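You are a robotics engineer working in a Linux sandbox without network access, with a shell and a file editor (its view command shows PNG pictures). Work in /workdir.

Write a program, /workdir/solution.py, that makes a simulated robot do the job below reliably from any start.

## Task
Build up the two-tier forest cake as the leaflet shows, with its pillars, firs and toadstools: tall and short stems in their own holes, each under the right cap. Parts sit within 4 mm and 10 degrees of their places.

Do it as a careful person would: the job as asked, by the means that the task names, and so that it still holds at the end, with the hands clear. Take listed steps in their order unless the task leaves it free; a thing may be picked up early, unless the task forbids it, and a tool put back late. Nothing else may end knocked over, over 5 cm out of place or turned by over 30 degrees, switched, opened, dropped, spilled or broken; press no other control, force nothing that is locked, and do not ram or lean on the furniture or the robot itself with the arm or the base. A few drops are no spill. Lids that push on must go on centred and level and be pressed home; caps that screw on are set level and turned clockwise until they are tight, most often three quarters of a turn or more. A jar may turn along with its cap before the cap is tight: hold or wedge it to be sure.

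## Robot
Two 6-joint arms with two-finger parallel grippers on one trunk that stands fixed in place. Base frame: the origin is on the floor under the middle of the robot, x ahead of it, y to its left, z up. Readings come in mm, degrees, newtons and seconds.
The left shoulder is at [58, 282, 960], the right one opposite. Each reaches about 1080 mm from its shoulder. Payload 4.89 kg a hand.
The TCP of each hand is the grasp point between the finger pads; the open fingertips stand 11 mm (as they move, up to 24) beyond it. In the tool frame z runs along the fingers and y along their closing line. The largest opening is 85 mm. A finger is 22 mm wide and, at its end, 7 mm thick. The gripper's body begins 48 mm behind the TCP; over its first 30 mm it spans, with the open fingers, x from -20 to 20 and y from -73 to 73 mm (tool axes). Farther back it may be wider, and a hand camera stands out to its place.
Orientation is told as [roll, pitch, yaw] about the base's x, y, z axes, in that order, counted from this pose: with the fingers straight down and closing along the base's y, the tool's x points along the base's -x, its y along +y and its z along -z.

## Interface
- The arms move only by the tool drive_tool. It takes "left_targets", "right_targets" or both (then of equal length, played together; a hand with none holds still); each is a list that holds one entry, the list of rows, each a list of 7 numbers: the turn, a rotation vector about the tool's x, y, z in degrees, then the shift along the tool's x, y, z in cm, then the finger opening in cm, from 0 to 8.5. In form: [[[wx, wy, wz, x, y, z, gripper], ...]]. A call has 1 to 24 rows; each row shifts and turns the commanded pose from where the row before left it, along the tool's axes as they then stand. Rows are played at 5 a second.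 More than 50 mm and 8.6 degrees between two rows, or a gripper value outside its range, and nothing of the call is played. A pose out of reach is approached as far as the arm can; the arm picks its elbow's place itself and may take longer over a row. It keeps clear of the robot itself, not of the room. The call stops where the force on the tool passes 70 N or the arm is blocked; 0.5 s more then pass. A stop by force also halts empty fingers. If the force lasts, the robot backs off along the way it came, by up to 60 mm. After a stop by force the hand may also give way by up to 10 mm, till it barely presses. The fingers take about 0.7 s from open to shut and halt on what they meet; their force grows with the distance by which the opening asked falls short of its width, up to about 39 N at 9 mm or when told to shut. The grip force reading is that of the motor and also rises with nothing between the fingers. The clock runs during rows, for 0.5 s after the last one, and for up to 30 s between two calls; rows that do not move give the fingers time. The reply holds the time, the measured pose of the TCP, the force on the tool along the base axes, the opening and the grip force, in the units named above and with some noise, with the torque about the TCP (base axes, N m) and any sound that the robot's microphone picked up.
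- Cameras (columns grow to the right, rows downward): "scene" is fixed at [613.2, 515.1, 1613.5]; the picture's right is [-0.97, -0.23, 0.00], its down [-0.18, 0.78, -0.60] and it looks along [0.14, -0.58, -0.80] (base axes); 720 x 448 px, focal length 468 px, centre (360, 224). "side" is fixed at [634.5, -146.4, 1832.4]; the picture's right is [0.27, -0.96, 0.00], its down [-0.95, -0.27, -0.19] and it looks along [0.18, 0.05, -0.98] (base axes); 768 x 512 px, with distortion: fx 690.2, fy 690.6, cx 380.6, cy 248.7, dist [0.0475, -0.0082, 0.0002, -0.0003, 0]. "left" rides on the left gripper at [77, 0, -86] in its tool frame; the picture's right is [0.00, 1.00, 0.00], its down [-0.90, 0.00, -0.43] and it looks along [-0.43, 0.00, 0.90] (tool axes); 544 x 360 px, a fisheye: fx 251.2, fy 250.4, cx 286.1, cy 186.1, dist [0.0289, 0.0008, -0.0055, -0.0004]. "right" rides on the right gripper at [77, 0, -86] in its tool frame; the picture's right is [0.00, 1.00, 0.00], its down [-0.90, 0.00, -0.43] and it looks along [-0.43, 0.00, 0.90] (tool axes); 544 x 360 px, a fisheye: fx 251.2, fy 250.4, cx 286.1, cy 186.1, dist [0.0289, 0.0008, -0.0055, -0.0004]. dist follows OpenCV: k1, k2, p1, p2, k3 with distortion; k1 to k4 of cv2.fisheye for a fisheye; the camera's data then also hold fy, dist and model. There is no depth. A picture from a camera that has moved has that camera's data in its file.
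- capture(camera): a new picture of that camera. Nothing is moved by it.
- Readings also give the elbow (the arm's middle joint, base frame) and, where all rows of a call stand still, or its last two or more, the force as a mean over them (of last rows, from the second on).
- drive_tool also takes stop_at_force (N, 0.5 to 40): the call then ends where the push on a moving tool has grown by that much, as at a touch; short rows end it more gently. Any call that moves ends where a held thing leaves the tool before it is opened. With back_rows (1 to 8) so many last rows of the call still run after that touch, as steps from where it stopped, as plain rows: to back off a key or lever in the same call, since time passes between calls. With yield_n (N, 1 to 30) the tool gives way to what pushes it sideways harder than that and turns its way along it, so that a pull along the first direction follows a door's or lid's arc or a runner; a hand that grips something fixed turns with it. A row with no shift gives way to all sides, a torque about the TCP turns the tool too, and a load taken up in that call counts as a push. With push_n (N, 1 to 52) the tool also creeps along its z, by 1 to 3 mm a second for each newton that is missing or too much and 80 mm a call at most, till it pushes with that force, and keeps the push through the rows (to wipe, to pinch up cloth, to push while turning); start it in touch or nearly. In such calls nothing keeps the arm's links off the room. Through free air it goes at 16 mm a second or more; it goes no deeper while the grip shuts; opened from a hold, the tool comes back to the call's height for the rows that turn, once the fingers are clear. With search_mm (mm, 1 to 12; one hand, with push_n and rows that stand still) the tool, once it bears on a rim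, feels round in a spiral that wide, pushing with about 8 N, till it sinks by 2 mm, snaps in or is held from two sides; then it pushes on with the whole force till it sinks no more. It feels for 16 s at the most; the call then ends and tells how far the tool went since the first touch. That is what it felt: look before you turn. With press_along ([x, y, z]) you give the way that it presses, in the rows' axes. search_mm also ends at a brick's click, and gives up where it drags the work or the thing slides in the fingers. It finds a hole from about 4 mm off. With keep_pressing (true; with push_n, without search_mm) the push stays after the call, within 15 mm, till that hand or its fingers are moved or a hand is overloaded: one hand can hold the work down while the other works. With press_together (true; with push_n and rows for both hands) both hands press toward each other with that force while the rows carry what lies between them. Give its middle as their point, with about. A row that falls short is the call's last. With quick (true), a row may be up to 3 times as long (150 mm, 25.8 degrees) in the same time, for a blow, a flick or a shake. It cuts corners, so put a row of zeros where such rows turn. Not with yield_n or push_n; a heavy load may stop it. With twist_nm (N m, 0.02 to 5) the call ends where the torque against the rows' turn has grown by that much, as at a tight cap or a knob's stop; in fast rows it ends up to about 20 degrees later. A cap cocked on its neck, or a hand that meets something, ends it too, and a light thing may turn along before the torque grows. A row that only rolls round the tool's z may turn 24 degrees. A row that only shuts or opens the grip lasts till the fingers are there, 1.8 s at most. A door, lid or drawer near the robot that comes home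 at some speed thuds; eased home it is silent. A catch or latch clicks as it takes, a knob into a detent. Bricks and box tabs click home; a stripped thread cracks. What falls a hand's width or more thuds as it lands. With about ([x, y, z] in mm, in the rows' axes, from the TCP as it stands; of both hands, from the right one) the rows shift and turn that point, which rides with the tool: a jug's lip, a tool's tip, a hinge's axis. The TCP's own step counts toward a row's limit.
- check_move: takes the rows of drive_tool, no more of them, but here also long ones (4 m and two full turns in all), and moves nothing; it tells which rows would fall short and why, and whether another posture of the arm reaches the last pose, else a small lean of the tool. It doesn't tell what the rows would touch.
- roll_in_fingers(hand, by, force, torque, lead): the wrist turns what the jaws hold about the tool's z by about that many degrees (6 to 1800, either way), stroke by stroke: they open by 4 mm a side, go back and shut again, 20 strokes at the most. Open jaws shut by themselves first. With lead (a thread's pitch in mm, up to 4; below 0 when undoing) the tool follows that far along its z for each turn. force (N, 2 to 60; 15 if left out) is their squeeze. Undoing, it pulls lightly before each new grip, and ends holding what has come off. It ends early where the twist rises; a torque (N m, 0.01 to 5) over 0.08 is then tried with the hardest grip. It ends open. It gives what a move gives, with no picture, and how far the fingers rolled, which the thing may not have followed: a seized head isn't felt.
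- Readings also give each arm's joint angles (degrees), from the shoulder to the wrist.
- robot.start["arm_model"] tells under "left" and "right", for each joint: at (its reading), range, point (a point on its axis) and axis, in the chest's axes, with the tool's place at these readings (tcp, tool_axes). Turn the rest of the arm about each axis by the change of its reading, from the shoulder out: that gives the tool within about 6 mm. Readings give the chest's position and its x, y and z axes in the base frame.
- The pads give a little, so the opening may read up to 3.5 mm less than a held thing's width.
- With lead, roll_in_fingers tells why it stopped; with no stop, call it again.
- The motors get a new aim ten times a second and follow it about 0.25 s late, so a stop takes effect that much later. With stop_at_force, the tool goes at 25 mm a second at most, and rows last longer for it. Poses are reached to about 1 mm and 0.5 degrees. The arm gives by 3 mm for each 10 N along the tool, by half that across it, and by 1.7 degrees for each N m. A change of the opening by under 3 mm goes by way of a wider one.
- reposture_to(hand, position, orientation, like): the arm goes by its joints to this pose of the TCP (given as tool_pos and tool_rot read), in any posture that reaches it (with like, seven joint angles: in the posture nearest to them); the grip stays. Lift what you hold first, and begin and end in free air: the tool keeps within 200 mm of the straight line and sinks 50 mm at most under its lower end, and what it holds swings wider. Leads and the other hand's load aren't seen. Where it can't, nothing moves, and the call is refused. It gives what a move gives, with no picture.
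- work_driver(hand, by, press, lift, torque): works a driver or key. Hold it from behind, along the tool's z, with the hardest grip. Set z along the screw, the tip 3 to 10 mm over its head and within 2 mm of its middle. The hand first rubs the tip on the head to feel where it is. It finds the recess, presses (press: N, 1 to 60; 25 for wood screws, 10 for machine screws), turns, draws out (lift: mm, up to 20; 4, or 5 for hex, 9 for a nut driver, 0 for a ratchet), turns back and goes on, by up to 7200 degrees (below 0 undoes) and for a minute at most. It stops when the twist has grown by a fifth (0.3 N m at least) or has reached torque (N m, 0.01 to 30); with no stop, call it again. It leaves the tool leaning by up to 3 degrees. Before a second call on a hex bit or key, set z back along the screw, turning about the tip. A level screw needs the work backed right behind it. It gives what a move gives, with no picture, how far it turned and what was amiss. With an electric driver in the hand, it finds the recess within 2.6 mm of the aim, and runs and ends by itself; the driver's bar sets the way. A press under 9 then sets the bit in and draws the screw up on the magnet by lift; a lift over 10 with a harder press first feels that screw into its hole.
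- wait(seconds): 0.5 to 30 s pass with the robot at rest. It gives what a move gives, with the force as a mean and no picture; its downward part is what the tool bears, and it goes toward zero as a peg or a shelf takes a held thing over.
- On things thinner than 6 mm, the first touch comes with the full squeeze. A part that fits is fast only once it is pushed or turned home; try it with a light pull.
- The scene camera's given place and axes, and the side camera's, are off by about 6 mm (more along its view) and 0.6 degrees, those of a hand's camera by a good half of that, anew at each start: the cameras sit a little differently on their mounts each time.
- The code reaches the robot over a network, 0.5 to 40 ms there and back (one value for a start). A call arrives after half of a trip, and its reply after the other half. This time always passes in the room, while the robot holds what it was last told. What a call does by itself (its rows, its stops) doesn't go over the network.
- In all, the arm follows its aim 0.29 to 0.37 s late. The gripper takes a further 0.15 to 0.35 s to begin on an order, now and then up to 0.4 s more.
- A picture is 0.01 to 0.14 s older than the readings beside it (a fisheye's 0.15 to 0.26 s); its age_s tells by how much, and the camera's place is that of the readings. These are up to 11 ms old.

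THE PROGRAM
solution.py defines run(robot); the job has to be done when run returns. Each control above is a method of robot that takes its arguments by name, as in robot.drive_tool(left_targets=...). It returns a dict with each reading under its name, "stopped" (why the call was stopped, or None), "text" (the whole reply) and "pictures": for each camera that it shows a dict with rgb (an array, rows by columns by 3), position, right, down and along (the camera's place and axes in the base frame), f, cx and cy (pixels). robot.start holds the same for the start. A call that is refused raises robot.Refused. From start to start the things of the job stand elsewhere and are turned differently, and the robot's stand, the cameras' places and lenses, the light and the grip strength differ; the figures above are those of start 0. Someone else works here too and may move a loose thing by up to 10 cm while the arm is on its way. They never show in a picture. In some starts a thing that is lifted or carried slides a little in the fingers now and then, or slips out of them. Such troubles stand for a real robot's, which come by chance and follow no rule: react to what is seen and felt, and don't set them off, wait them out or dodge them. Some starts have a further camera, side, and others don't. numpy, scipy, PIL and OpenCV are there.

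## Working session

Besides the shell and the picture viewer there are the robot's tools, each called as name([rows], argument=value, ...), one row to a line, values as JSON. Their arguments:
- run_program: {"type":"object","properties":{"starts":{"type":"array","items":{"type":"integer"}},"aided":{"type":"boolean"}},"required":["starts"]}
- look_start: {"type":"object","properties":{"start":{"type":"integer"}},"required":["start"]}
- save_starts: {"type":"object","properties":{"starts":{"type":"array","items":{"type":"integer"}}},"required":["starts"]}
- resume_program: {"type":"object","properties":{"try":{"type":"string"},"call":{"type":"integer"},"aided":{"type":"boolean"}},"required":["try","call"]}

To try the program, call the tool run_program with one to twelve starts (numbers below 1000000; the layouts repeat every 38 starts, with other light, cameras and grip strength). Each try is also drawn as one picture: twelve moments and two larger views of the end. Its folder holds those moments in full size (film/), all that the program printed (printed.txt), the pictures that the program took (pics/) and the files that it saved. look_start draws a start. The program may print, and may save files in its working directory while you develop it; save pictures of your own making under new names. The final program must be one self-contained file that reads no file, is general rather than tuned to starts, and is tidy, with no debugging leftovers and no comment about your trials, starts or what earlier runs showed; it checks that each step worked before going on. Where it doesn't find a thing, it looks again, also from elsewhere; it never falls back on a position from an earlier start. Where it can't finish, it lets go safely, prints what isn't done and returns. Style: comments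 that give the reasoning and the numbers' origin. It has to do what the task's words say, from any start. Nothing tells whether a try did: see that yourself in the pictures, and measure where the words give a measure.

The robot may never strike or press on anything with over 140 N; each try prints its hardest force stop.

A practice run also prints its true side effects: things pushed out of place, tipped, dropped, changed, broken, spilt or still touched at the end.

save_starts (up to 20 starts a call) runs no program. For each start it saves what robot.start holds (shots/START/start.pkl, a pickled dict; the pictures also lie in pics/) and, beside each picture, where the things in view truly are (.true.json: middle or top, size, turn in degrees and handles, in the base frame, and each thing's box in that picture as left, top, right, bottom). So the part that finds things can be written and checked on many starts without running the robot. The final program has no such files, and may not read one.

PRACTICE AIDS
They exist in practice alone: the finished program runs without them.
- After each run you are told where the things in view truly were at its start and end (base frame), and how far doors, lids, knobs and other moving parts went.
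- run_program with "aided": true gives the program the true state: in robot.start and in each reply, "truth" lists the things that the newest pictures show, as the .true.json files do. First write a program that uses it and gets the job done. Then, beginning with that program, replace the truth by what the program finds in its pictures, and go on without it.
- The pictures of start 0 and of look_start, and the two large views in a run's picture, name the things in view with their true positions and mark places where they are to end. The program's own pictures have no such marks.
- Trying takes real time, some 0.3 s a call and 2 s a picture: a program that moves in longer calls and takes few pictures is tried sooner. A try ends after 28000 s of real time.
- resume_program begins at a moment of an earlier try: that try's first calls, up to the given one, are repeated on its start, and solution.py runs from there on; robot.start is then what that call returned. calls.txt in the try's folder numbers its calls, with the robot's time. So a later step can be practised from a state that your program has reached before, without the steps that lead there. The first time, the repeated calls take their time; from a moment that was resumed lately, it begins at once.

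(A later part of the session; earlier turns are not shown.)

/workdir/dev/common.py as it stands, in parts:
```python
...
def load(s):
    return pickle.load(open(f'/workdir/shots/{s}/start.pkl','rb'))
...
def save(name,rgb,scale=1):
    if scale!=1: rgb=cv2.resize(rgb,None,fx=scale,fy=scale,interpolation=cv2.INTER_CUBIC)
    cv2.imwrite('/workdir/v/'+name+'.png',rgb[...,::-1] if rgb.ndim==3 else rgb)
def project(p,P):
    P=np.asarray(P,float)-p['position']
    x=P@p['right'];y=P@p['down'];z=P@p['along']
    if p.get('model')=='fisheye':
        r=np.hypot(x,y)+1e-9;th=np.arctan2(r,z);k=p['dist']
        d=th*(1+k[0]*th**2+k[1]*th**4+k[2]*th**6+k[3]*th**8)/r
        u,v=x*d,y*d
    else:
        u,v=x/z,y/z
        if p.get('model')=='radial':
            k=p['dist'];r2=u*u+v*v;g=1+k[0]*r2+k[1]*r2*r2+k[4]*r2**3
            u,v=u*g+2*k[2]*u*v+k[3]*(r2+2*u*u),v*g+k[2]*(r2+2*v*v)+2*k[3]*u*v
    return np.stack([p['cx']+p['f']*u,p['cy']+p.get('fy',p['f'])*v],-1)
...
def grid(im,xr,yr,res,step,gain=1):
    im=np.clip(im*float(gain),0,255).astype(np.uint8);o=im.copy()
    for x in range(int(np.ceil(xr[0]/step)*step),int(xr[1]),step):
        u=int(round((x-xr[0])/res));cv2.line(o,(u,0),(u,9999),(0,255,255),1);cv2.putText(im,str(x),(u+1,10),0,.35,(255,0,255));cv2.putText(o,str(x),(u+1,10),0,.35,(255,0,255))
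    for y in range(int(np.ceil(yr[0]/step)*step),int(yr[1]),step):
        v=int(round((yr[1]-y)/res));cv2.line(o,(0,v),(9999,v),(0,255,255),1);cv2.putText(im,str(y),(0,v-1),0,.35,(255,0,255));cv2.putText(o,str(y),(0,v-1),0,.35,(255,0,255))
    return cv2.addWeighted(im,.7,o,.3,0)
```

View /workdir/v/a.png

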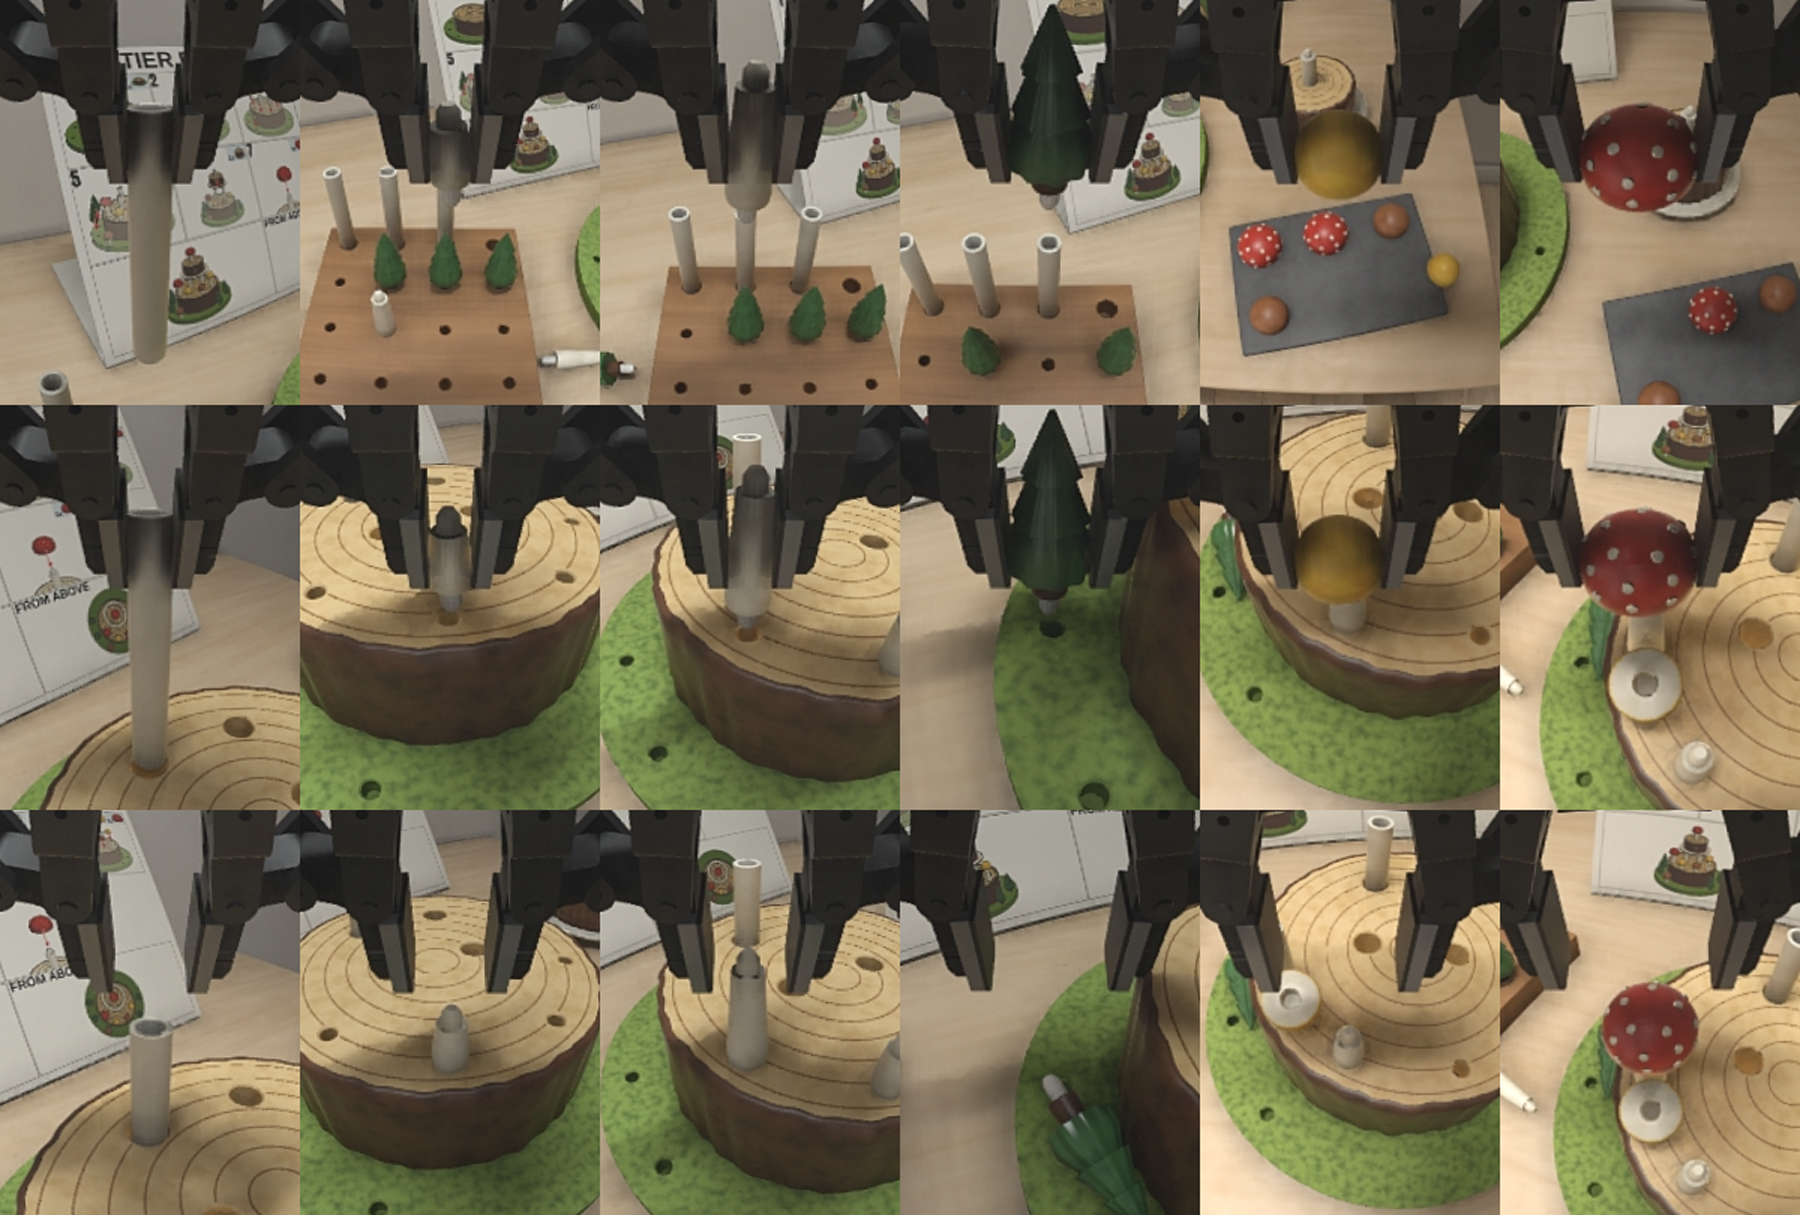

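```bash
cd /workdir; df -h . | tail -1; mkdir -p src; cat > src/p1_base.py <<'E'
"""Builds the two-tier forest cake of the leaflet.

Both hand cameras are first calibrated on the holes of the cake.  Then every part goes the same way:
it is found, a grip is planned that has room at both ends of the trip, it is picked up, its seat in
the fingers is measured with both hand cameras, it is lowered into its place by touch, and it is
looked at there.  Lengths are in mm, angles in degrees, places in the robot's base frame.
"""
import itertools

import cv2
import numpy as np
from scipy.ndimage import gaussian_filter1d, map_coordinates, maximum_filter1d
from scipy.optimize import least_squares
from scipy.spatial.transform import Rotation

# ---------------------------------------------------------------------------------------------
# The kit.  Sizes were measured in rectified close-up pictures and by touch.
# ---------------------------------------------------------------------------------------------
UP = np.array([0.0, 0.0, 1.0])
TABLE = 740.0
BOARD_TOP, BOARD_RADIUS = TABLE + 15.8, 150.0
CAKE_TOP, CAKE_RADIUS = TABLE + 80.7, 102.0
RACK_TOP, RACK_HALF = TABLE + 28.0, 100.0
SLATE_TOP, SLATE_HALF = TABLE + 8.0, (95.0, 65.0)
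PEG = 12.0                  # length of the peg under a stem or a fir
PIN = 8.0                   # length of the pin on a stem, which a cap takes in
PILLAR_DEPTH = 63.0         # how far a pillar sinks into the cake
RACK_PILLAR_DEPTH = 24.0    # and into the rack
SMALL_HOLE, WIDE_HOLE = 4.6, 8.8    # radii
TIER_PEGS = 28.0 * np.array([[1, 1, 0], [-1, 1, 0], [-1, -1, 0], [1, -1, 0.0]])


def dome(radius, height):
    """Outline of a cap: a low rim under a quarter ellipse."""
    return [(0.0, radius)] + [(1.5 + (height - 1.5) * np.sin(a), radius * np.cos(a))
                              for a in np.radians([0, 15, 30, 45, 60, 75, 89])]


# Every part is round: its outline as (height over its foot, radius).
OUTLINE = {kind: np.array(rows, float) for kind, rows in {
    "pillar": [(0, 8), (115, 8)],
    "short": [(0, 2.7), (4, 4), (12, 4), (12.01, 7.2), (15, 7.8), (34, 6.3), (34.01, 4.1), (38.5, 4.1), (42, 2.3)],
    "tall": [(0, 2.7), (4, 4), (12, 4), (12.01, 8), (17, 8.7), (57, 6.2), (57.01, 4.1), (61.5, 4.1), (65, 2.3)],
    "fir": [(0, 2.7), (4, 4), (12, 4), (12.01, 6.3), (26, 6.3), (26.01, 15), (46, 9.8), (46.01, 12.2), (61, 6.8),
            (61.01, 8.6), (80, 0.5)],
    "red": dome(20.4, 20.4),
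    "yellow": dome(15.3, 22),
    "brown": dome(17.4, 20),
    "tier": [(8, 63), (12, 63), (12.01, 48.5), (59, 48.5), (59.01, 8), (94, 8), (94.01, 4.1), (98.5, 4.1), (102, 2.3)],
}.items()}
CAPS = ("red", "yellow", "brown")
STOCK = {"pillar": 4, "tall": 2, "short": 3, "fir": 4, "red": 2, "yellow": 2, "brown": 2, "tier": 1}


def polar(radius, angle, z):
    return np.array([radius * np.cos(np.radians(angle)), radius * np.sin(np.radians(angle)), z])


# The leaflet's plan, as in its view from above (x to the right, y toward the pillars):
# the mouth of each hole, the part that goes into it, and the cap that goes on that part.
PLAN = [(np.array([x, y, CAKE_TOP]), "pillar", None) for y in (58.0, 2.0) for x in (-28.0, 28.0)] + [
    (polar(81, 204, CAKE_TOP), "tall", "red"),
    (polar(81, 248, CAKE_TOP), "short", "yellow"),
    (polar(81, 292, CAKE_TOP), "short", "brown"),
    (polar(81, 336, CAKE_TOP), "tall", "yellow"),
    (polar(128, 230, BOARD_TOP), "short", "brown"),
] + [(polar(128, angle, BOARD_TOP), "fir", None) for angle in (162, 194, 322, 358)]
CAKE_HOLES = [(mouth, WIDE_HOLE if kind == "pillar" else SMALL_HOLE) for mouth, kind, _ in PLAN]
# The rack has four rows of four holes; the last row is wide, for the pillars.
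RACK_HOLES = [(np.array([x, y, RACK_TOP]), WIDE_HOLE if y > 50 else SMALL_HOLE)
              for y in (-75.0, -25.0, 25.0, 75.0) for x in (-75.0, -25.0, 25.0, 75.0)]


class Trouble(Exception):
    """A step did not work out; the message says what was seen or felt."""


# ---------------------------------------------------------------------------------------------
# Geometry
# ---------------------------------------------------------------------------------------------
def norm(v):
    return np.linalg.norm(v, axis=-1)


def unit(v):
    return v / (norm(v)[..., None] + 1e-12)


def dot(a, b):
    return np.sum(a * b, axis=-1)


def turn(vector):
    """Matrix of a rotation vector (or of many)."""
    return Rotation.from_rotvec(np.array(vector, float), degrees=True).as_matrix()


def turn_vector(matrix):
    return Rotation.from_matrix(matrix).as_rotvec(degrees=True)


def angle_between(a, b):
    return np.degrees(np.arctan2(norm(np.cross(a, b)), dot(a, b)))


def swing(a, b):
    """The least rotation that takes direction a to direction b."""
    return turn(unit(np.cross(a, b)) * angle_between(a, b))


def across(axis):
    """Two directions at right angles to an axis and to each other."""
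    first = unit(np.cross(axis, UP if abs(axis[2]) < 0.9 else [1.0, 0.0, 0.0]))
    return first, np.cross(axis, first)


def heading(angle):
    angle = np.radians(angle)
    return np.stack([np.cos(angle), np.sin(angle), 0 * angle], -1)


def bearing(v):
    return np.degrees(np.arctan2(v[..., 1], v[..., 0]))


def wrap(angle, period=360.0):
    return (angle + period / 2) % period - period / 2


def tool_axes(roll, pitch, yaw):
    """The tool's axes (columns) for an orientation as the robot tells it."""
    angles = np.stack(np.broadcast_arrays(roll, pitch, yaw), -1).astype(float)
    return Rotation.from_euler("xyz", angles, degrees=True).as_matrix() @ np.diag([-1.0, 1.0, -1.0])


def combinations(*ranges):
    """Every combination of the ranges' values, as one flat array for each range."""
    return [grid.ravel().astype(float) for grid in np.meshgrid(*ranges, indexing="ij")]


def on_table(pose, points):
    """Base-frame places of points of a flat-lying body whose pose is (x, y, yaw)."""
    return np.asarray(points, float) @ turn(UP * pose[2]).T + [pose[0], pose[1], 0.0]


class Part:
    """A round part: the middle of its foot, and its axis from foot to top."""

    def __init__(self, kind, foot, axis=UP):
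        self.kind, self.foot, self.axis = kind, np.array(foot, float), np.array(axis, float)
        self.outline = OUTLINE[kind]
        self.length = self.outline[-1, 0]
        self.score = 0.0    # how well the pictures bore this pose out, 0 to 1

    def at(self, height):
        return self.foot + np.multiply.outer(height, self.axis)

    def radius(self, height):
        return np.interp(height, *self.outline.T, left=-1.0, right=-1.0)

    def moved(self, rotation, shift):
        return Part(self.kind, rotation @ self.foot + shift, rotation @ self.axis)

    def rings(self, spacing=4.0, count=12):
        """Points all over the surface."""
        heights = np.union1d(self.outline[:, 0], np.arange(self.outline[0, 0], self.length, spacing))
        spokes = heading(np.arange(count) * 360.0 / count)[:, :2] @ np.array(across(self.axis))
        return (self.at(heights)[:, None] + self.radius(heights)[:, None, None] * spokes).reshape(-1, 3)

    @property
    def middle(self):
        return self.at(self.length / 2)

    @property
    def lean(self):
        return angle_between(self.axis, UP)


E
cat > src/p2_arm.py <<'E'
# ---------------------------------------------------------------------------------------------
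# The arms
# ---------------------------------------------------------------------------------------------
FULL_OPENING = 85.0
PAD_HALF = 11.0
CAMERA = np.array([77.0, 0.0, -86.0])   # in the tool frame
CAMERA_SLANT = 25.6                     # between its line of sight and the fingers


def fingertip(opening):
    """How far the fingertips stand beyond the TCP: they swing on links of 57 mm."""
    return 24.3 - 57.0 + np.sqrt(57.0 ** 2 - (opening / 2 - 5.0) ** 2)


def hand_boxes(opening):
    """The hand as boxes (x0, x1, y0, y1, z0, z1) in the tool frame, from its outline as the other
    hand's camera sees it.  The first four are the fingers."""
    tip, inner = fingertip(opening), opening / 2
    finger = [(11, inner, inner + 7, tip - 9, tip), (11, inner, inner + 14, tip - 42, tip - 9),
              (14, inner, inner + 32, tip - 56, tip - 42), (19, inner - 4, min(inner + 44, 76), tip - 75, tip - 56)]
    boxes = [(-x, x, *sorted((side * y0, side * y1)), z0, z1) for x, y0, y1, z0, z1 in finger for side in (1, -1)]
    return np.array(boxes + [(-20, 20, -74, 74, -100, min(tip - 75, -50)),   # palm and knuckles
                             (-38, 38, -38, 38, -200, -100),                 # body
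                             (38, 101, -17, 17, -125, -84),                  # camera and its bracket
                             (-55, -33, -18, 18, -130, -84)], float)         # box on the body's back


def box_points(box, spacing):
    """Points on a box's faces."""
    ranges = [np.linspace(low, high, int(np.ceil((high - low) / spacing)) + 1) for low, high in box.reshape(3, 2)]
    points = np.stack(combinations(*ranges), -1)
    return points[np.any((points == box[::2]) | (points == box[1::2]), axis=1)]


def hand_points(opening):
    """Points on the fingers (which may come close to a surface below them), and on the rest."""
    boxes = hand_boxes(opening)
    return (np.vstack([box_points(box, 7.5) for box in boxes[:4]]),
            np.vstack([box_points(box, 15.0 if k < 7 else 22.0) for k, box in enumerate(boxes[4:9] .tolist() and boxes[4:], 4)]))


class Arm:
    """One arm: its kinematics, its newest readings and its plain moves."""

    def __init__(self, robot, side):
        self.robot, self.side = robot, side
        self.sign = 1.0 if side == "left" else -1.0
        model = robot.start["arm_model"][side]
        point, axis = np.array(model["point"]), np.array(model["axis"])
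        self.base = point[0] + robot.start["chest position"]
        self.limits = np.delete(np.array(model["range"]), 2, axis=0)    # the third entry is no joint

        def in_plane(a, b):
            return norm(np.cross(a - b, axis[1]))

        self.upper, self.fore = in_plane(point[3], point[1]), in_plane(point[4], point[3])
        self.offset = abs(dot(point[5] - point[0], axis[1]))
        self.wrist = abs(dot(point[6] - point[5], axis[5]))
        self.hand = abs(dot(model["tcp"] - point[5], axis[6]))
        self.mount = np.zeros(6)    # the camera's shift and turn from its given place, in its own axes
        self.held = None            # the part in the fingers, in the tool frame
        self.read(robot.start)
        self.grip = min(self.opening, FULL_OPENING)

    def read(self, reply):
        self.p = np.array(reply[self.side + "_tool_pos"], float)
        self.R = tool_axes(*reply[self.side + "_tool_rot"])
        self.force = np.array(reply[self.side + "_force"], float)
        self.opening = reply[self.side + "_opening"]

    def joints(self, p, R):
        """Joint angles for tool poses (elbow up, as the arm stands), and the degrees that are left
        to the nearest joint's end; these are negative for a pose out of reach."""
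        z = R[..., 2]
        wrist = p - self.hand * z - self.base
        swivel = bearing(wrist) + self.sign * np.degrees(np.arcsin(np.minimum(self.offset / norm(wrist[..., :2]), 1)))
        ahead, sideways = heading(swivel), heading(swivel + 90)
        link = unit(np.cross(z, sideways))
        end = wrist - self.wrist * link
        out, height = dot(end, ahead), end[..., 2]
        cosine = (out ** 2 + height ** 2 - self.upper ** 2 - self.fore ** 2) / (2 * self.upper * self.fore)
        bend = np.arccos(np.clip(cosine, -1, 1))
        lift = np.arctan2(out, height) - np.arctan2(self.fore * np.sin(bend), self.upper + self.fore * np.cos(bend))
        pitch = lift + bend + np.pi / 2 - np.arctan2(dot(link, ahead), link[..., 2])
        lean = np.pi / 2 + self.sign * np.arcsin(np.clip(dot(z, sideways), -1, 1))
        roll = -self.sign * np.arctan2(dot(np.cross(-link, R[..., 0]), z), dot(-link, R[..., 0]))
        q = np.stack([-self.sign * swivel, *np.degrees([lift, bend, pitch, lean, roll])], -1)
        slack = np.minimum(q - self.limits[:, 0], self.limits[:, 1] - q)
        # A nearly straight elbow gains hardly any reach, so its last degrees count for little.
        slack[..., 2] -= 10.0
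        return q, slack.min(axis=-1)

    def chain(self, q):
        """For joint angles: the TCP, the tool's axes, and points along the arm's links."""
        swivel = -self.sign * q[..., 0]
        ahead, sideways = heading(swivel), heading(swivel + 90)

        def direction(angle):
            angle = np.radians(angle)[..., None]
            return np.sin(angle) * ahead + np.cos(angle) * UP

        elbow = self.base + self.upper * direction(q[..., 1])
        end = elbow + self.fore * direction(q[..., 1] + q[..., 2])
        slant = q[..., 1] + q[..., 2] - q[..., 3] + 90
        link = direction(slant)
        inner = end - self.sign * self.offset * sideways
        wrist = inner + self.wrist * link
        lean, roll = np.radians(q[..., 4:5] - 90), -self.sign * np.radians(q[..., 5:6])
        z = np.cos(lean) * direction(slant + 90) + self.sign * np.sin(lean) * sideways
        x = -np.cos(roll) * link - np.sin(roll) * np.cross(z, link)
        p = wrist + self.hand * z
        corners = [elbow, end, inner, wrist, p - 120 * z]
        links = [a + (b - a) * t for a, b, count in zip(corners, corners[1:], (6, 3, 2, 3))
                 for t in np.arange(1, count + 1) / count]
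        return p, np.stack([x, np.cross(z, x), z], -1), np.stack(links, -2)

    def follow(self, poses, rest=0, **options):
        """Plays tool poses, one row each, then rows that stand still.  Rows are steps, and they are
        counted from the measured pose, so that no error adds up.  Returns why it stopped, or None."""
        rows, p, R = [], self.p, self.R
        for goal, axes in poses:
            rows.append([*turn_vector(R.T @ axes), *(R.T @ (goal - p) / 10), self.grip / 10])
            p, R = goal, axes
        rows = np.array(rows + [[0, 0, 0, 0, 0, 0, self.grip / 10]] * rest).tolist()
        for first in range(0, len(rows), 24):
            reply = self.robot.drive_tool(**{self.side + "_targets": [rows[first:first + 24]]}, **options)
            self.read(reply)
            if reply["stopped"]:
                return reply["stopped"]
        return None

    def move(self, p, R=None, step=40.0, rest=0, **options):
        """Moves in a straight line."""
        R = self.R if R is None else R
        spin = turn_vector(R @ self.R.T)
        count = int(max(norm(p - self.p) / step, norm(spin) / 7.5)) + 1
        return self.follow([(self.p + (p - self.p) * t, turn(spin * t) @ self.R)
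                            for t in np.arange(1, count + 1) / count], rest, **options)

    def settle(self, p, R, within=0.45, tries=4):
        """The joints stick by about a millimetre: asks for the rest of the way till the pose is met."""
        for _ in range(tries):
            if norm(p - self.p) < within and norm(turn_vector(R @ self.R.T)) < 0.3:
                break
            self.move(p, R)

    def set_grip(self, opening):
        """Opens or shuts; the fingers begin up to 0.75 s late and need up to 0.7 s."""
        self.grip = float(np.clip(opening, 0.0, FULL_OPENING))
        self.follow([], rest=4)

    def look(self):
        """A picture from this hand.  It is up to 0.26 s old, so the arm first stands still."""
        self.follow([], rest=1)
        view = View(self.robot.capture(camera=self.side)["pictures"][self.side], self.mount)
        view.hide_hand(self)
        return view


E
sed -i 's/enumerate(boxes\[4:9\] .tolist() and boxes\[4:\], 4)/enumerate(boxes[4:], 4)/; s/15.0 if k < 7 else 22.0/20.0 if k == 9 else 13.0/' src/p2_arm.py
cat > src/p3_view.py <<'E'
# ---------------------------------------------------------------------------------------------
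# Pictures
# ---------------------------------------------------------------------------------------------
class View:
    """A picture with its camera."""

    def __init__(self, picture, mount=np.zeros(6)):
        self.picture = picture
        self.rgb = picture["rgb"].astype(np.float32)
        self.grey = self.rgb.mean(axis=2)
        # Logarithms make an edge as strong in shadow as in light; the 12 keeps the grain of black down.
        self.log = np.log(cv2.GaussianBlur(self.rgb, (0, 0), 0.7) + 12.0)
        self.free = np.ones(self.grey.shape, np.uint8)      # 1 where the picture shows the scene
        if picture.get("model") == "fisheye":
            rows, columns = np.indices(self.grey.shape)
            self.free[np.hypot(columns - picture["cx"], rows - picture["cy"]) > 1.1 * picture["f"]] = 0
        left, _, right = np.linalg.svd(np.stack([picture[k] for k in ("right", "down", "along")], 1))
        self.given_axes = left @ right
        self.remount(mount)

    def remount(self, mount):
        self.eye = self.picture["position"] + self.given_axes @ mount[:3]
        self.axes = self.given_axes @ turn(mount[3:])

    def project(self, points):
        """Pixel (column, row) of base-frame points."""
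        camera = self.picture
        x, y, z = np.moveaxis((points - self.eye) @ self.axes, -1, 0)
        if camera.get("model") == "fisheye":
            radius = np.hypot(x, y) + 1e-9
            angle = np.arctan2(radius, z)
            scale = angle * np.polyval([*camera["dist"][::-1], 1.0], np.minimum(angle, 1.5) ** 2) / radius
        else:
            scale = 1 / np.maximum(z, 1.0)
            if "dist" in camera:    # the tangential terms stay far below a pixel
                scale = scale * np.polyval([*camera["dist"][1::-1], 1.0], np.minimum((x * x + y * y) * scale ** 2, 2))
        return np.stack([camera["cx"] + camera["f"] * x * scale,
                         camera["cy"] + camera.get("fy", camera["f"]) * y * scale], -1)

    @staticmethod
    def sample(image, pixels):
        """Values of an image at pixels of any array shape; 0 outside it."""
        flat = pixels.reshape(-1, 2).astype(np.float32)
        padded = np.pad(flat, ((0, -len(flat) % 1024 or 1024), (0, 0))).reshape(-1, 1024, 2)    # remap wants a picture
        values = cv2.remap(image, padded, None, cv2.INTER_LINEAR)
        return values.reshape(-1, *image.shape[2:])[:len(flat)].reshape(pixels.shape[:-1] + image.shape[2:])

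    def shows(self, pixels):
        return self.sample(self.free, pixels) > 0

    def hide_hand(self, arm):
        """Marks where a hand covers the picture."""
        for box in hand_boxes(arm.opening)[:9 if norm(arm.p - self.eye) < 125 else None]:
            points = box_points(box + 0.7 * np.array([-1, 1] * 3), 20.0) @ arm.R.T + arm.p
            points = points[(points - self.eye) @ self.axes[:, 2] > 5]
            if len(points) > 2:
                cv2.fillConvexPoly(self.free, cv2.convexHull(self.project(points).round().astype(np.int32)), 0)

    def flat(self, image, middle, half, size):
        """An image laid out on the level plane round a point, at size mm a cell (rows along x, columns
        along y), and where that is in sight."""
        x, y = [np.arange(-round(h / size), round(h / size) + 1) * size for h in np.broadcast_to(half, 2)]
        pixels = self.project(middle + np.stack(np.broadcast_arrays(x[:, None], y, 0.0), -1))
        return self.sample(image, pixels), self.shows(pixels)


def disc(radius, size, half):
    """A square of cells, half mm to each side, that holds 1 within a radius and 0 outside it."""
    steps = np.arange(-round(half / size), round(half / size) + 1) * size
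    return np.clip((radius - np.hypot(steps[:, None], steps)) / size + 0.5, 0, 1).astype(np.float32)


def hole_map(view, middle, half, radius, size):
    """How much each cell of the plane round a point looks like the middle of a dark hole, -1 to 1."""
    rim = round((radius + 3.0) / size) * size
    image, seen = view.flat(view.log.mean(axis=2), middle, round(half / size) * size + rim, size)
    template = 1 - disc(radius, size, rim)
    match = cv2.matchTemplate(image, template, cv2.TM_CCOEFF_NORMED)
    whole = cv2.matchTemplate(seen.astype(np.float32), np.ones_like(template), cv2.TM_CCORR) > 0.9 * template.size
    return np.where(whole, match, 0.0)


def find_hole(view, mouth, radius, search):
    """The middle of a hole's mouth within search mm of where it is expected, or None."""
    if unit(view.eye - mouth)[2] < 0.35:    # seen so flat that it is a slit
        return None
    match = hole_map(view, mouth, search, radius, 0.5)
    if match.max() < 0.7:
        return None
    mouth = mouth + [*(np.array(np.unravel_index(match.argmax(), match.shape)) - len(match) // 2) * 0.5, 0.0]
    # The rim is where it gets brighter fastest along each spoke; a circle is laid through that.
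    spokes, steps = heading(np.arange(32) * 360 / 32), np.arange(radius - 2.2, radius + 2.2, 0.1)
    pixels = view.project(mouth + spokes[:, None] * steps[:, None])
    profiles = map_coordinates(view.grey, [pixels[..., 1], pixels[..., 0]], order=3, prefilter=False, mode="nearest")
    rim = steps[gaussian_filter1d(profiles, 3, axis=1, order=1, mode="nearest").argmax(axis=1)]
    fit = least_squares(lambda c: spokes[:, :2] @ c[:2] + c[2] - rim, [0, 0, radius], loss="cauchy", f_scale=0.2)
    if np.median(abs(fit.fun)) > 0.3 or abs(fit.x[2] - radius) > 0.8:
        return None
    return mouth + [*fit.x[:2], 0.0]


def match_holes(views, holes, middle, search, yaws):
    """The pose (x, y, yaw) near middle at which a pattern of holes fits the views best, and how well."""
    extent = np.ceil(max(norm(mouth[:2]) for mouth, _ in holes)) + 1
    maps = {(z, radius): np.max([hole_map(view, np.array([*middle[:2], z]), extent + search, radius, 1.0)
                                 for view in views], axis=0).clip(0) ** 2
            for z, radius in {(mouth[2], radius) for mouth, radius in holes}}
    width, best = 2 * int(search) + 1, (-1.0, None)
    for yaw in yaws:
        total = 0
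        for mouth, radius in holes:
            x, y = (on_table((0, 0, yaw), mouth)[:2] + extent).round().astype(int)
            total = total + maps[mouth[2], radius][x:x + width, y:y + width] / len(holes)
        if total.max() > best[0]:
            shift = np.array(np.unravel_index(total.argmax(), total.shape)) - int(search)
            best = (total.max(), np.array([*(middle[:2] + shift), yaw]))
    return best[1], best[0]


def sight_holes(view, pose, holes, search):
    """Those of a body's holes that a view shows: their places on the body, and where they are seen."""
    found = [(mouth, find_hole(view, on_table(pose, mouth), radius, search)) for mouth, radius in holes]
    found = [pair for pair in found if pair[1] is not None]
    return np.array([pair[0] for pair in found]).reshape(-1, 3), np.array([pair[1] for pair in found]).reshape(-1, 3)


def fit_pose(pose, mouths, seen):
    """Moves a body's pose so that its holes lie where they were seen; the old pose counts a little,
    which settles what a single hole leaves open."""
    def misfit(x):
        return np.r_[(on_table(x, mouths) - seen)[:, :2].ravel(), 0.03 * (x - pose) * [1, 1, 3]]

    fit = least_squares(misfit, pose, loss="soft_l1", f_scale=0.4)
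    return fit.x, norm(on_table(fit.x, mouths) - seen)


def calibrate(cake, shots):
    """Fits the cake's pose and the mounts of the hand cameras to the holes seen in shots, a list of
    (arm, view).  Returns the pose, and the typical misfit in pixels."""
    arms = list(dict.fromkeys(arm for arm, _ in shots))
    for search in (7.0, 2.0):
        sightings = []
        for arm, view in shots:
            view.remount(arm.mount)
            mouths, seen = sight_holes(view, cake, CAKE_HOLES, search)
            sightings.append((arms.index(arm), view, mouths, view.project(seen)))
        count = sum(len(mouths) for _, _, mouths, _ in sightings)
        if count < 3 * len(shots):
            raise Trouble("too few of the cake's holes are in sight")

        def misfit(x):
            mounts, errors = x[3:].reshape(-1, 6), []
            for index, view, mouths, pixels in sightings:
                view.remount(mounts[index])
                errors.append((view.project(on_table(x[:3], mouths)) - pixels).ravel())
            # The mounts are off by about 2.5 mm and 0.25 degrees an axis; a hole is seen to 0.4 pixels.
            return np.concatenate(errors + [(0.4 * mounts / ([2.5] * 3 + [0.25] * 3)).ravel()])

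        fit = least_squares(misfit, np.concatenate([cake] + [arm.mount for arm in arms]), loss="soft_l1", f_scale=0.6)
        cake = fit.x[:3]
        for arm, mount in zip(arms, fit.x[3:].reshape(-1, 6)):
            arm.mount = mount
    for arm, view in shots:
        view.remount(arm.mount)
    return cake, np.median(abs(fit.fun[:2 * count]))


E
cat > dev/t1.py <<'E'
import sys;sys.path.insert(0,'/workdir/dev')
from common import load,save,pickle,glob
for f in ('p1_base','p2_arm','p3_view'): exec(open(f'/workdir/src/{f}.py').read())
class Rb: pass
ims=[]
for s in (0,22,9):
    r=Rb();r.start=load(s)
    for side in ('left','right'):
        a=Arm(r,side);q,sl=a.joints(a.p,a.R);print(q.round(1),r.start[side+'_joint angles'],sl.round(1))
        v=View(r.start['pictures'][side]);v.hide_hand(a);im=r.start['pictures'][side]['rgb'].copy();im[v.free==0,0]=160;ims.append(im)
for side in ('left','right'):
    a=Arm(r,side);rng=np.random.default_rng(0);R=tool_axes(*rng.uniform(-40,40,(2,100)),rng.uniform(-170,170,100));p=rng.uniform([600,-200,800],[800,200,1000],(100,3))
    q,sl=a.joints(p,R);p2,R2,l=a.chain(q);print(abs(p2-p)[sl>0].max(),abs(R2-R)[sl>0].max(),(sl>0).sum())
print(a.joints(np.array([[1140,-270,975.],[1140,-370,975]]),tool_axes(0,[-65,-65],0)))
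print([len(x) for x in hand_points(30)])
for n,o in (('f16',16.2),('g1',85)):
    p=pickle.load(open(f'/workdir/runs/005_start34/{n}.pkl','rb'));v=View(p,pickle.load(open('/workdir/runs/006_start34/cal.pk','rb'))[int(n=='f16')]);a.p,a.R,a.opening=p['tool_p'],p['tool_R'],o;v.hide_hand(a)
    if n=='g1': a.p,a.R,a.opening=np.array([699.6,227.8,999.9]),tool_axes(0,-.4,0),16.2;v.hide_hand(a)
    im=p['rgb'].copy();im[v.free==0,0]=160;ims.append(im)
save('a',np.vstack([np.hstack(ims[:2]),np.hstack(ims[6:])]))
E
python3 dev/t1.py
```

```text
/dev/vda        252G  1.7G   80G   3% /
[  1.    7.7  96.  103.7  90.    1. ] [1.0, 7.7, 0.0, 96.1, 103.8, 90.0, 1.0] 58.0
[-1.5  2.4 92.  94.4 90.  -1.4] [-1.5, 2.4, 0.0, 92.0, 94.4, 90.0, -1.5] 62.0
[-50.1 -17.7 120.  102.3  90.  -50.1] [-50.1, -17.7, 0.0, 120.0, 102.2, 90.0, -50.1] 34.0
[  8.9   0.  101.  101.1  90.    9. ] [8.9, 0.1, 0.0, 101.0, 101.1, 90.0, 8.9] 53.0
[ 15.    8.4 100.5 108.9  90.   15. ] [15.0, 8.3, 0.0, 100.6, 109.0, 90.0, 15.0] 53.5
[-15.   14.9  85.8 100.7  90.  -14.9] [-15.0, 14.9, 0.0, 85.8, 100.7, 90.0, -14.9] 68.2
1.5086243365658447e-10 7.771561172376096e-16 83
1.5984369383659214e-10 9.159339953157541e-16 80
(array([[  1.06481996,  88.14952821,   0.        , 153.14573792,
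         90.9650447 ,   0.45005492],
       [ -5.6158157 ,  80.69148901,  15.48100868, 161.0667516 ,
         84.91180249,  -2.37960656]]), array([-12.        ,   3.48100868]))
[176, 686]
```

View /workdir/v/a.png

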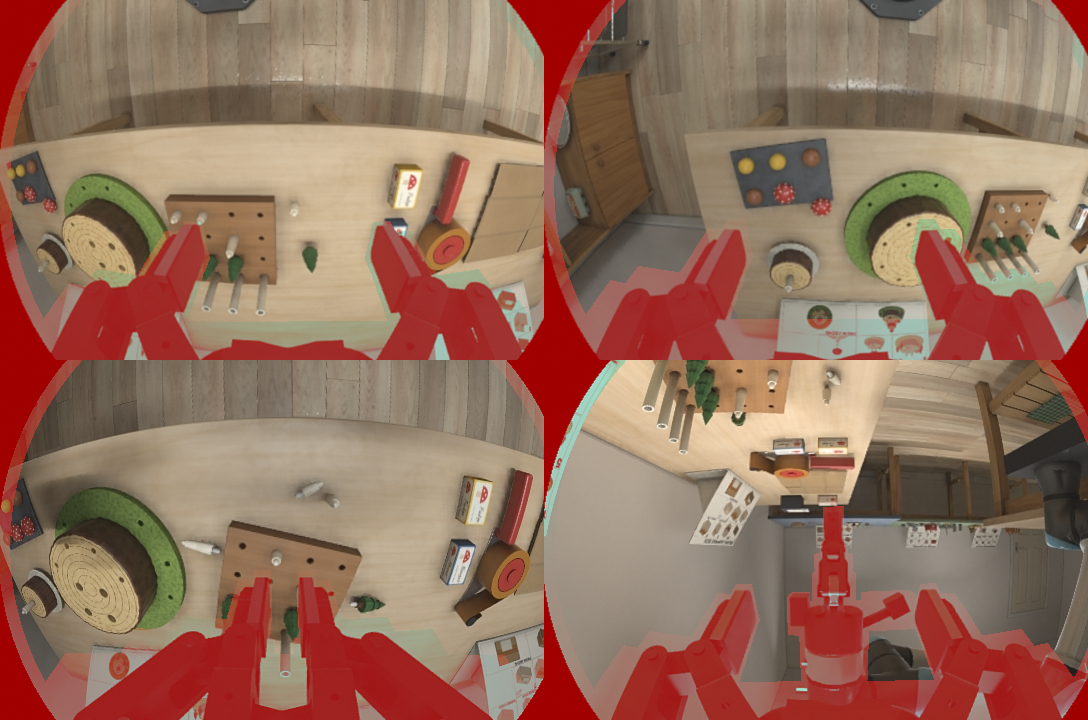

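```bash
cd /workdir; ls; ls src dev runs; cat src/p1_base.py
```

```text
dev
pics
runs
shots
solution.py
src
start0
v
dev:
ba.py
common.py
lib0.py
prof.py
t1.py

runs:
003_start0
004_start0
005_start34
006_start34
007_start34

src:
p1_base.py
p2_arm.py
p3_view.py
"""Builds the two-tier forest cake of the leaflet.

Both hand cameras are first calibrated on the holes of the cake.  Then every part goes the same way:
it is found, a grip is planned that has room at both ends of the trip, it is picked up, its seat in
the fingers is measured with both hand cameras, it is lowered into its place by touch, and it is
looked at there.  Lengths are in mm, angles in degrees, places in the robot's base frame.
"""
import itertools

import cv2
import numpy as np
from scipy.ndimage import gaussian_filter1d, map_coordinates, maximum_filter1d
from scipy.optimize import least_squares
from scipy.spatial.transform import Rotation

# ---------------------------------------------------------------------------------------------
# The kit.  Sizes were measured in rectified close-up pictures and by touch.
# ---------------------------------------------------------------------------------------------
UP = np.array([0.0, 0.0, 1.0])
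TABLE = 740.0
BOARD_TOP, BOARD_RADIUS = TABLE + 15.8, 150.0
CAKE_TOP, CAKE_RADIUS = TABLE + 80.7, 102.0
RACK_TOP, RACK_HALF = TABLE + 28.0, 100.0
SLATE_TOP, SLATE_HALF = TABLE + 8.0, (95.0, 65.0)
PEG = 12.0                  # length of the peg under a stem or a fir
PIN = 8.0                   # length of the pin on a stem, which a cap takes in
PILLAR_DEPTH = 63.0         # how far a pillar sinks into the cake
RACK_PILLAR_DEPTH = 24.0    # and into the rack
SMALL_HOLE, WIDE_HOLE = 4.6, 8.8    # radii
TIER_PEGS = 28.0 * np.array([[1, 1, 0], [-1, 1, 0], [-1, -1, 0], [1, -1, 0.0]])


def dome(radius, height):
    """Outline of a cap: a low rim under a quarter ellipse."""
    return [(0.0, radius)] + [(1.5 + (height - 1.5) * np.sin(a), radius * np.cos(a))
                              for a in np.radians([0, 15, 30, 45, 60, 75, 89])]


# Every part is round: its outline as (height over its foot, radius).
OUTLINE = {kind: np.array(rows, float) for kind, rows in {
    "pillar": [(0, 8), (115, 8)],
    "short": [(0, 2.7), (4, 4), (12, 4), (12.01, 7.2), (15, 7.8), (34, 6.3), (34.01, 4.1), (38.5, 4.1), (42, 2.3)],
    "tall": [(0, 2.7), (4, 4), (12, 4), (12.01, 8), (17, 8.7), (57, 6.2), (57.01, 4.1), (61.5, 4.1), (65, 2.3)],
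    "fir": [(0, 2.7), (4, 4), (12, 4), (12.01, 6.3), (26, 6.3), (26.01, 15), (46, 9.8), (46.01, 12.2), (61, 6.8),
            (61.01, 8.6), (80, 0.5)],
    "red": dome(20.4, 20.4),
    "yellow": dome(15.3, 22),
    "brown": dome(17.4, 20),
    "tier": [(8, 63), (12, 63), (12.01, 48.5), (59, 48.5), (59.01, 8), (94, 8), (94.01, 4.1), (98.5, 4.1), (102, 2.3)],
}.items()}
CAPS = ("red", "yellow", "brown")
STOCK = {"pillar": 4, "tall": 2, "short": 3, "fir": 4, "red": 2, "yellow": 2, "brown": 2, "tier": 1}


def polar(radius, angle, z):
    return np.array([radius * np.cos(np.radians(angle)), radius * np.sin(np.radians(angle)), z])


# The leaflet's plan, as in its view from above (x to the right, y toward the pillars):
# the mouth of each hole, the part that goes into it, and the cap that goes on that part.
PLAN = [(np.array([x, y, CAKE_TOP]), "pillar", None) for y in (58.0, 2.0) for x in (-28.0, 28.0)] + [
    (polar(81, 204, CAKE_TOP), "tall", "red"),
    (polar(81, 248, CAKE_TOP), "short", "yellow"),
    (polar(81, 292, CAKE_TOP), "short", "brown"),
    (polar(81, 336, CAKE_TOP), "tall", "yellow"),
    (polar(128, 230, BOARD_TOP), "short", "brown"),
] + [(polar(128, angle, BOARD_TOP), "fir", None) for angle in (162, 194, 322, 358)]
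CAKE_HOLES = [(mouth, WIDE_HOLE if kind == "pillar" else SMALL_HOLE) for mouth, kind, _ in PLAN]
# The rack has four rows of four holes; the last row is wide, for the pillars.
RACK_HOLES = [(np.array([x, y, RACK_TOP]), WIDE_HOLE if y > 50 else SMALL_HOLE)
              for y in (-75.0, -25.0, 25.0, 75.0) for x in (-75.0, -25.0, 25.0, 75.0)]


class Trouble(Exception):
    """A step did not work out; the message says what was seen or felt."""


# ---------------------------------------------------------------------------------------------
# Geometry
# ---------------------------------------------------------------------------------------------
def norm(v):
    return np.linalg.norm(v, axis=-1)


def unit(v):
    return v / (norm(v)[..., None] + 1e-12)


def dot(a, b):
    return np.sum(a * b, axis=-1)


def turn(vector):
    """Matrix of a rotation vector (or of many)."""
    return Rotation.from_rotvec(np.array(vector, float), degrees=True).as_matrix()


def turn_vector(matrix):
    return Rotation.from_matrix(matrix).as_rotvec(degrees=True)


def angle_between(a, b):
    return np.degrees(np.arctan2(norm(np.cross(a, b)), dot(a, b)))


def swing(a, b):
    """The least rotation that takes direction a to direction b."""
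    return turn(unit(np.cross(a, b)) * angle_between(a, b))


def across(axis):
    """Two directions at right angles to an axis and to each other."""
    first = unit(np.cross(axis, UP if abs(axis[2]) < 0.9 else [1.0, 0.0, 0.0]))
    return first, np.cross(axis, first)


def heading(angle):
    angle = np.radians(angle)
    return np.stack([np.cos(angle), np.sin(angle), 0 * angle], -1)


def bearing(v):
    return np.degrees(np.arctan2(v[..., 1], v[..., 0]))


def wrap(angle, period=360.0):
    return (angle + period / 2) % period - period / 2


def tool_axes(roll, pitch, yaw):
    """The tool's axes (columns) for an orientation as the robot tells it."""
    angles = np.stack(np.broadcast_arrays(roll, pitch, yaw), -1).astype(float)
    return Rotation.from_euler("xyz", angles, degrees=True).as_matrix() @ np.diag([-1.0, 1.0, -1.0])


def combinations(*ranges):
    """Every combination of the ranges' values, as one flat array for each range."""
    return [grid.ravel().astype(float) for grid in np.meshgrid(*ranges, indexing="ij")]


def on_table(pose, points):
    """Base-frame places of points of a flat-lying body whose pose is (x, y, yaw)."""
    return np.asarray(points, float) @ turn(UP * pose[2]).T + [pose[0], pose[1], 0.0]


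class Part:
    """A round part: the middle of its foot, and its axis from foot to top."""

    def __init__(self, kind, foot, axis=UP):
        self.kind, self.foot, self.axis = kind, np.array(foot, float), np.array(axis, float)
        self.outline = OUTLINE[kind]
        self.length = self.outline[-1, 0]
        self.score = 0.0    # how well the pictures bore this pose out, 0 to 1

    def at(self, height):
        return self.foot + np.multiply.outer(height, self.axis)

    def radius(self, height):
        return np.interp(height, *self.outline.T, left=-1.0, right=-1.0)

    def moved(self, rotation, shift):
        return Part(self.kind, rotation @ self.foot + shift, rotation @ self.axis)

    def rings(self, spacing=4.0, count=12):
        """Points all over the surface."""
        heights = np.union1d(self.outline[:, 0], np.arange(self.outline[0, 0], self.length, spacing))
        spokes = heading(np.arange(count) * 360.0 / count)[:, :2] @ np.array(across(self.axis))
        return (self.at(heights)[:, None] + self.radius(heights)[:, None, None] * spokes).reshape(-1, 3)

    @property
    def middle(self):
        return self.at(self.length / 2)

    @property
    def lean(self):
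        return angle_between(self.axis, UP)
```

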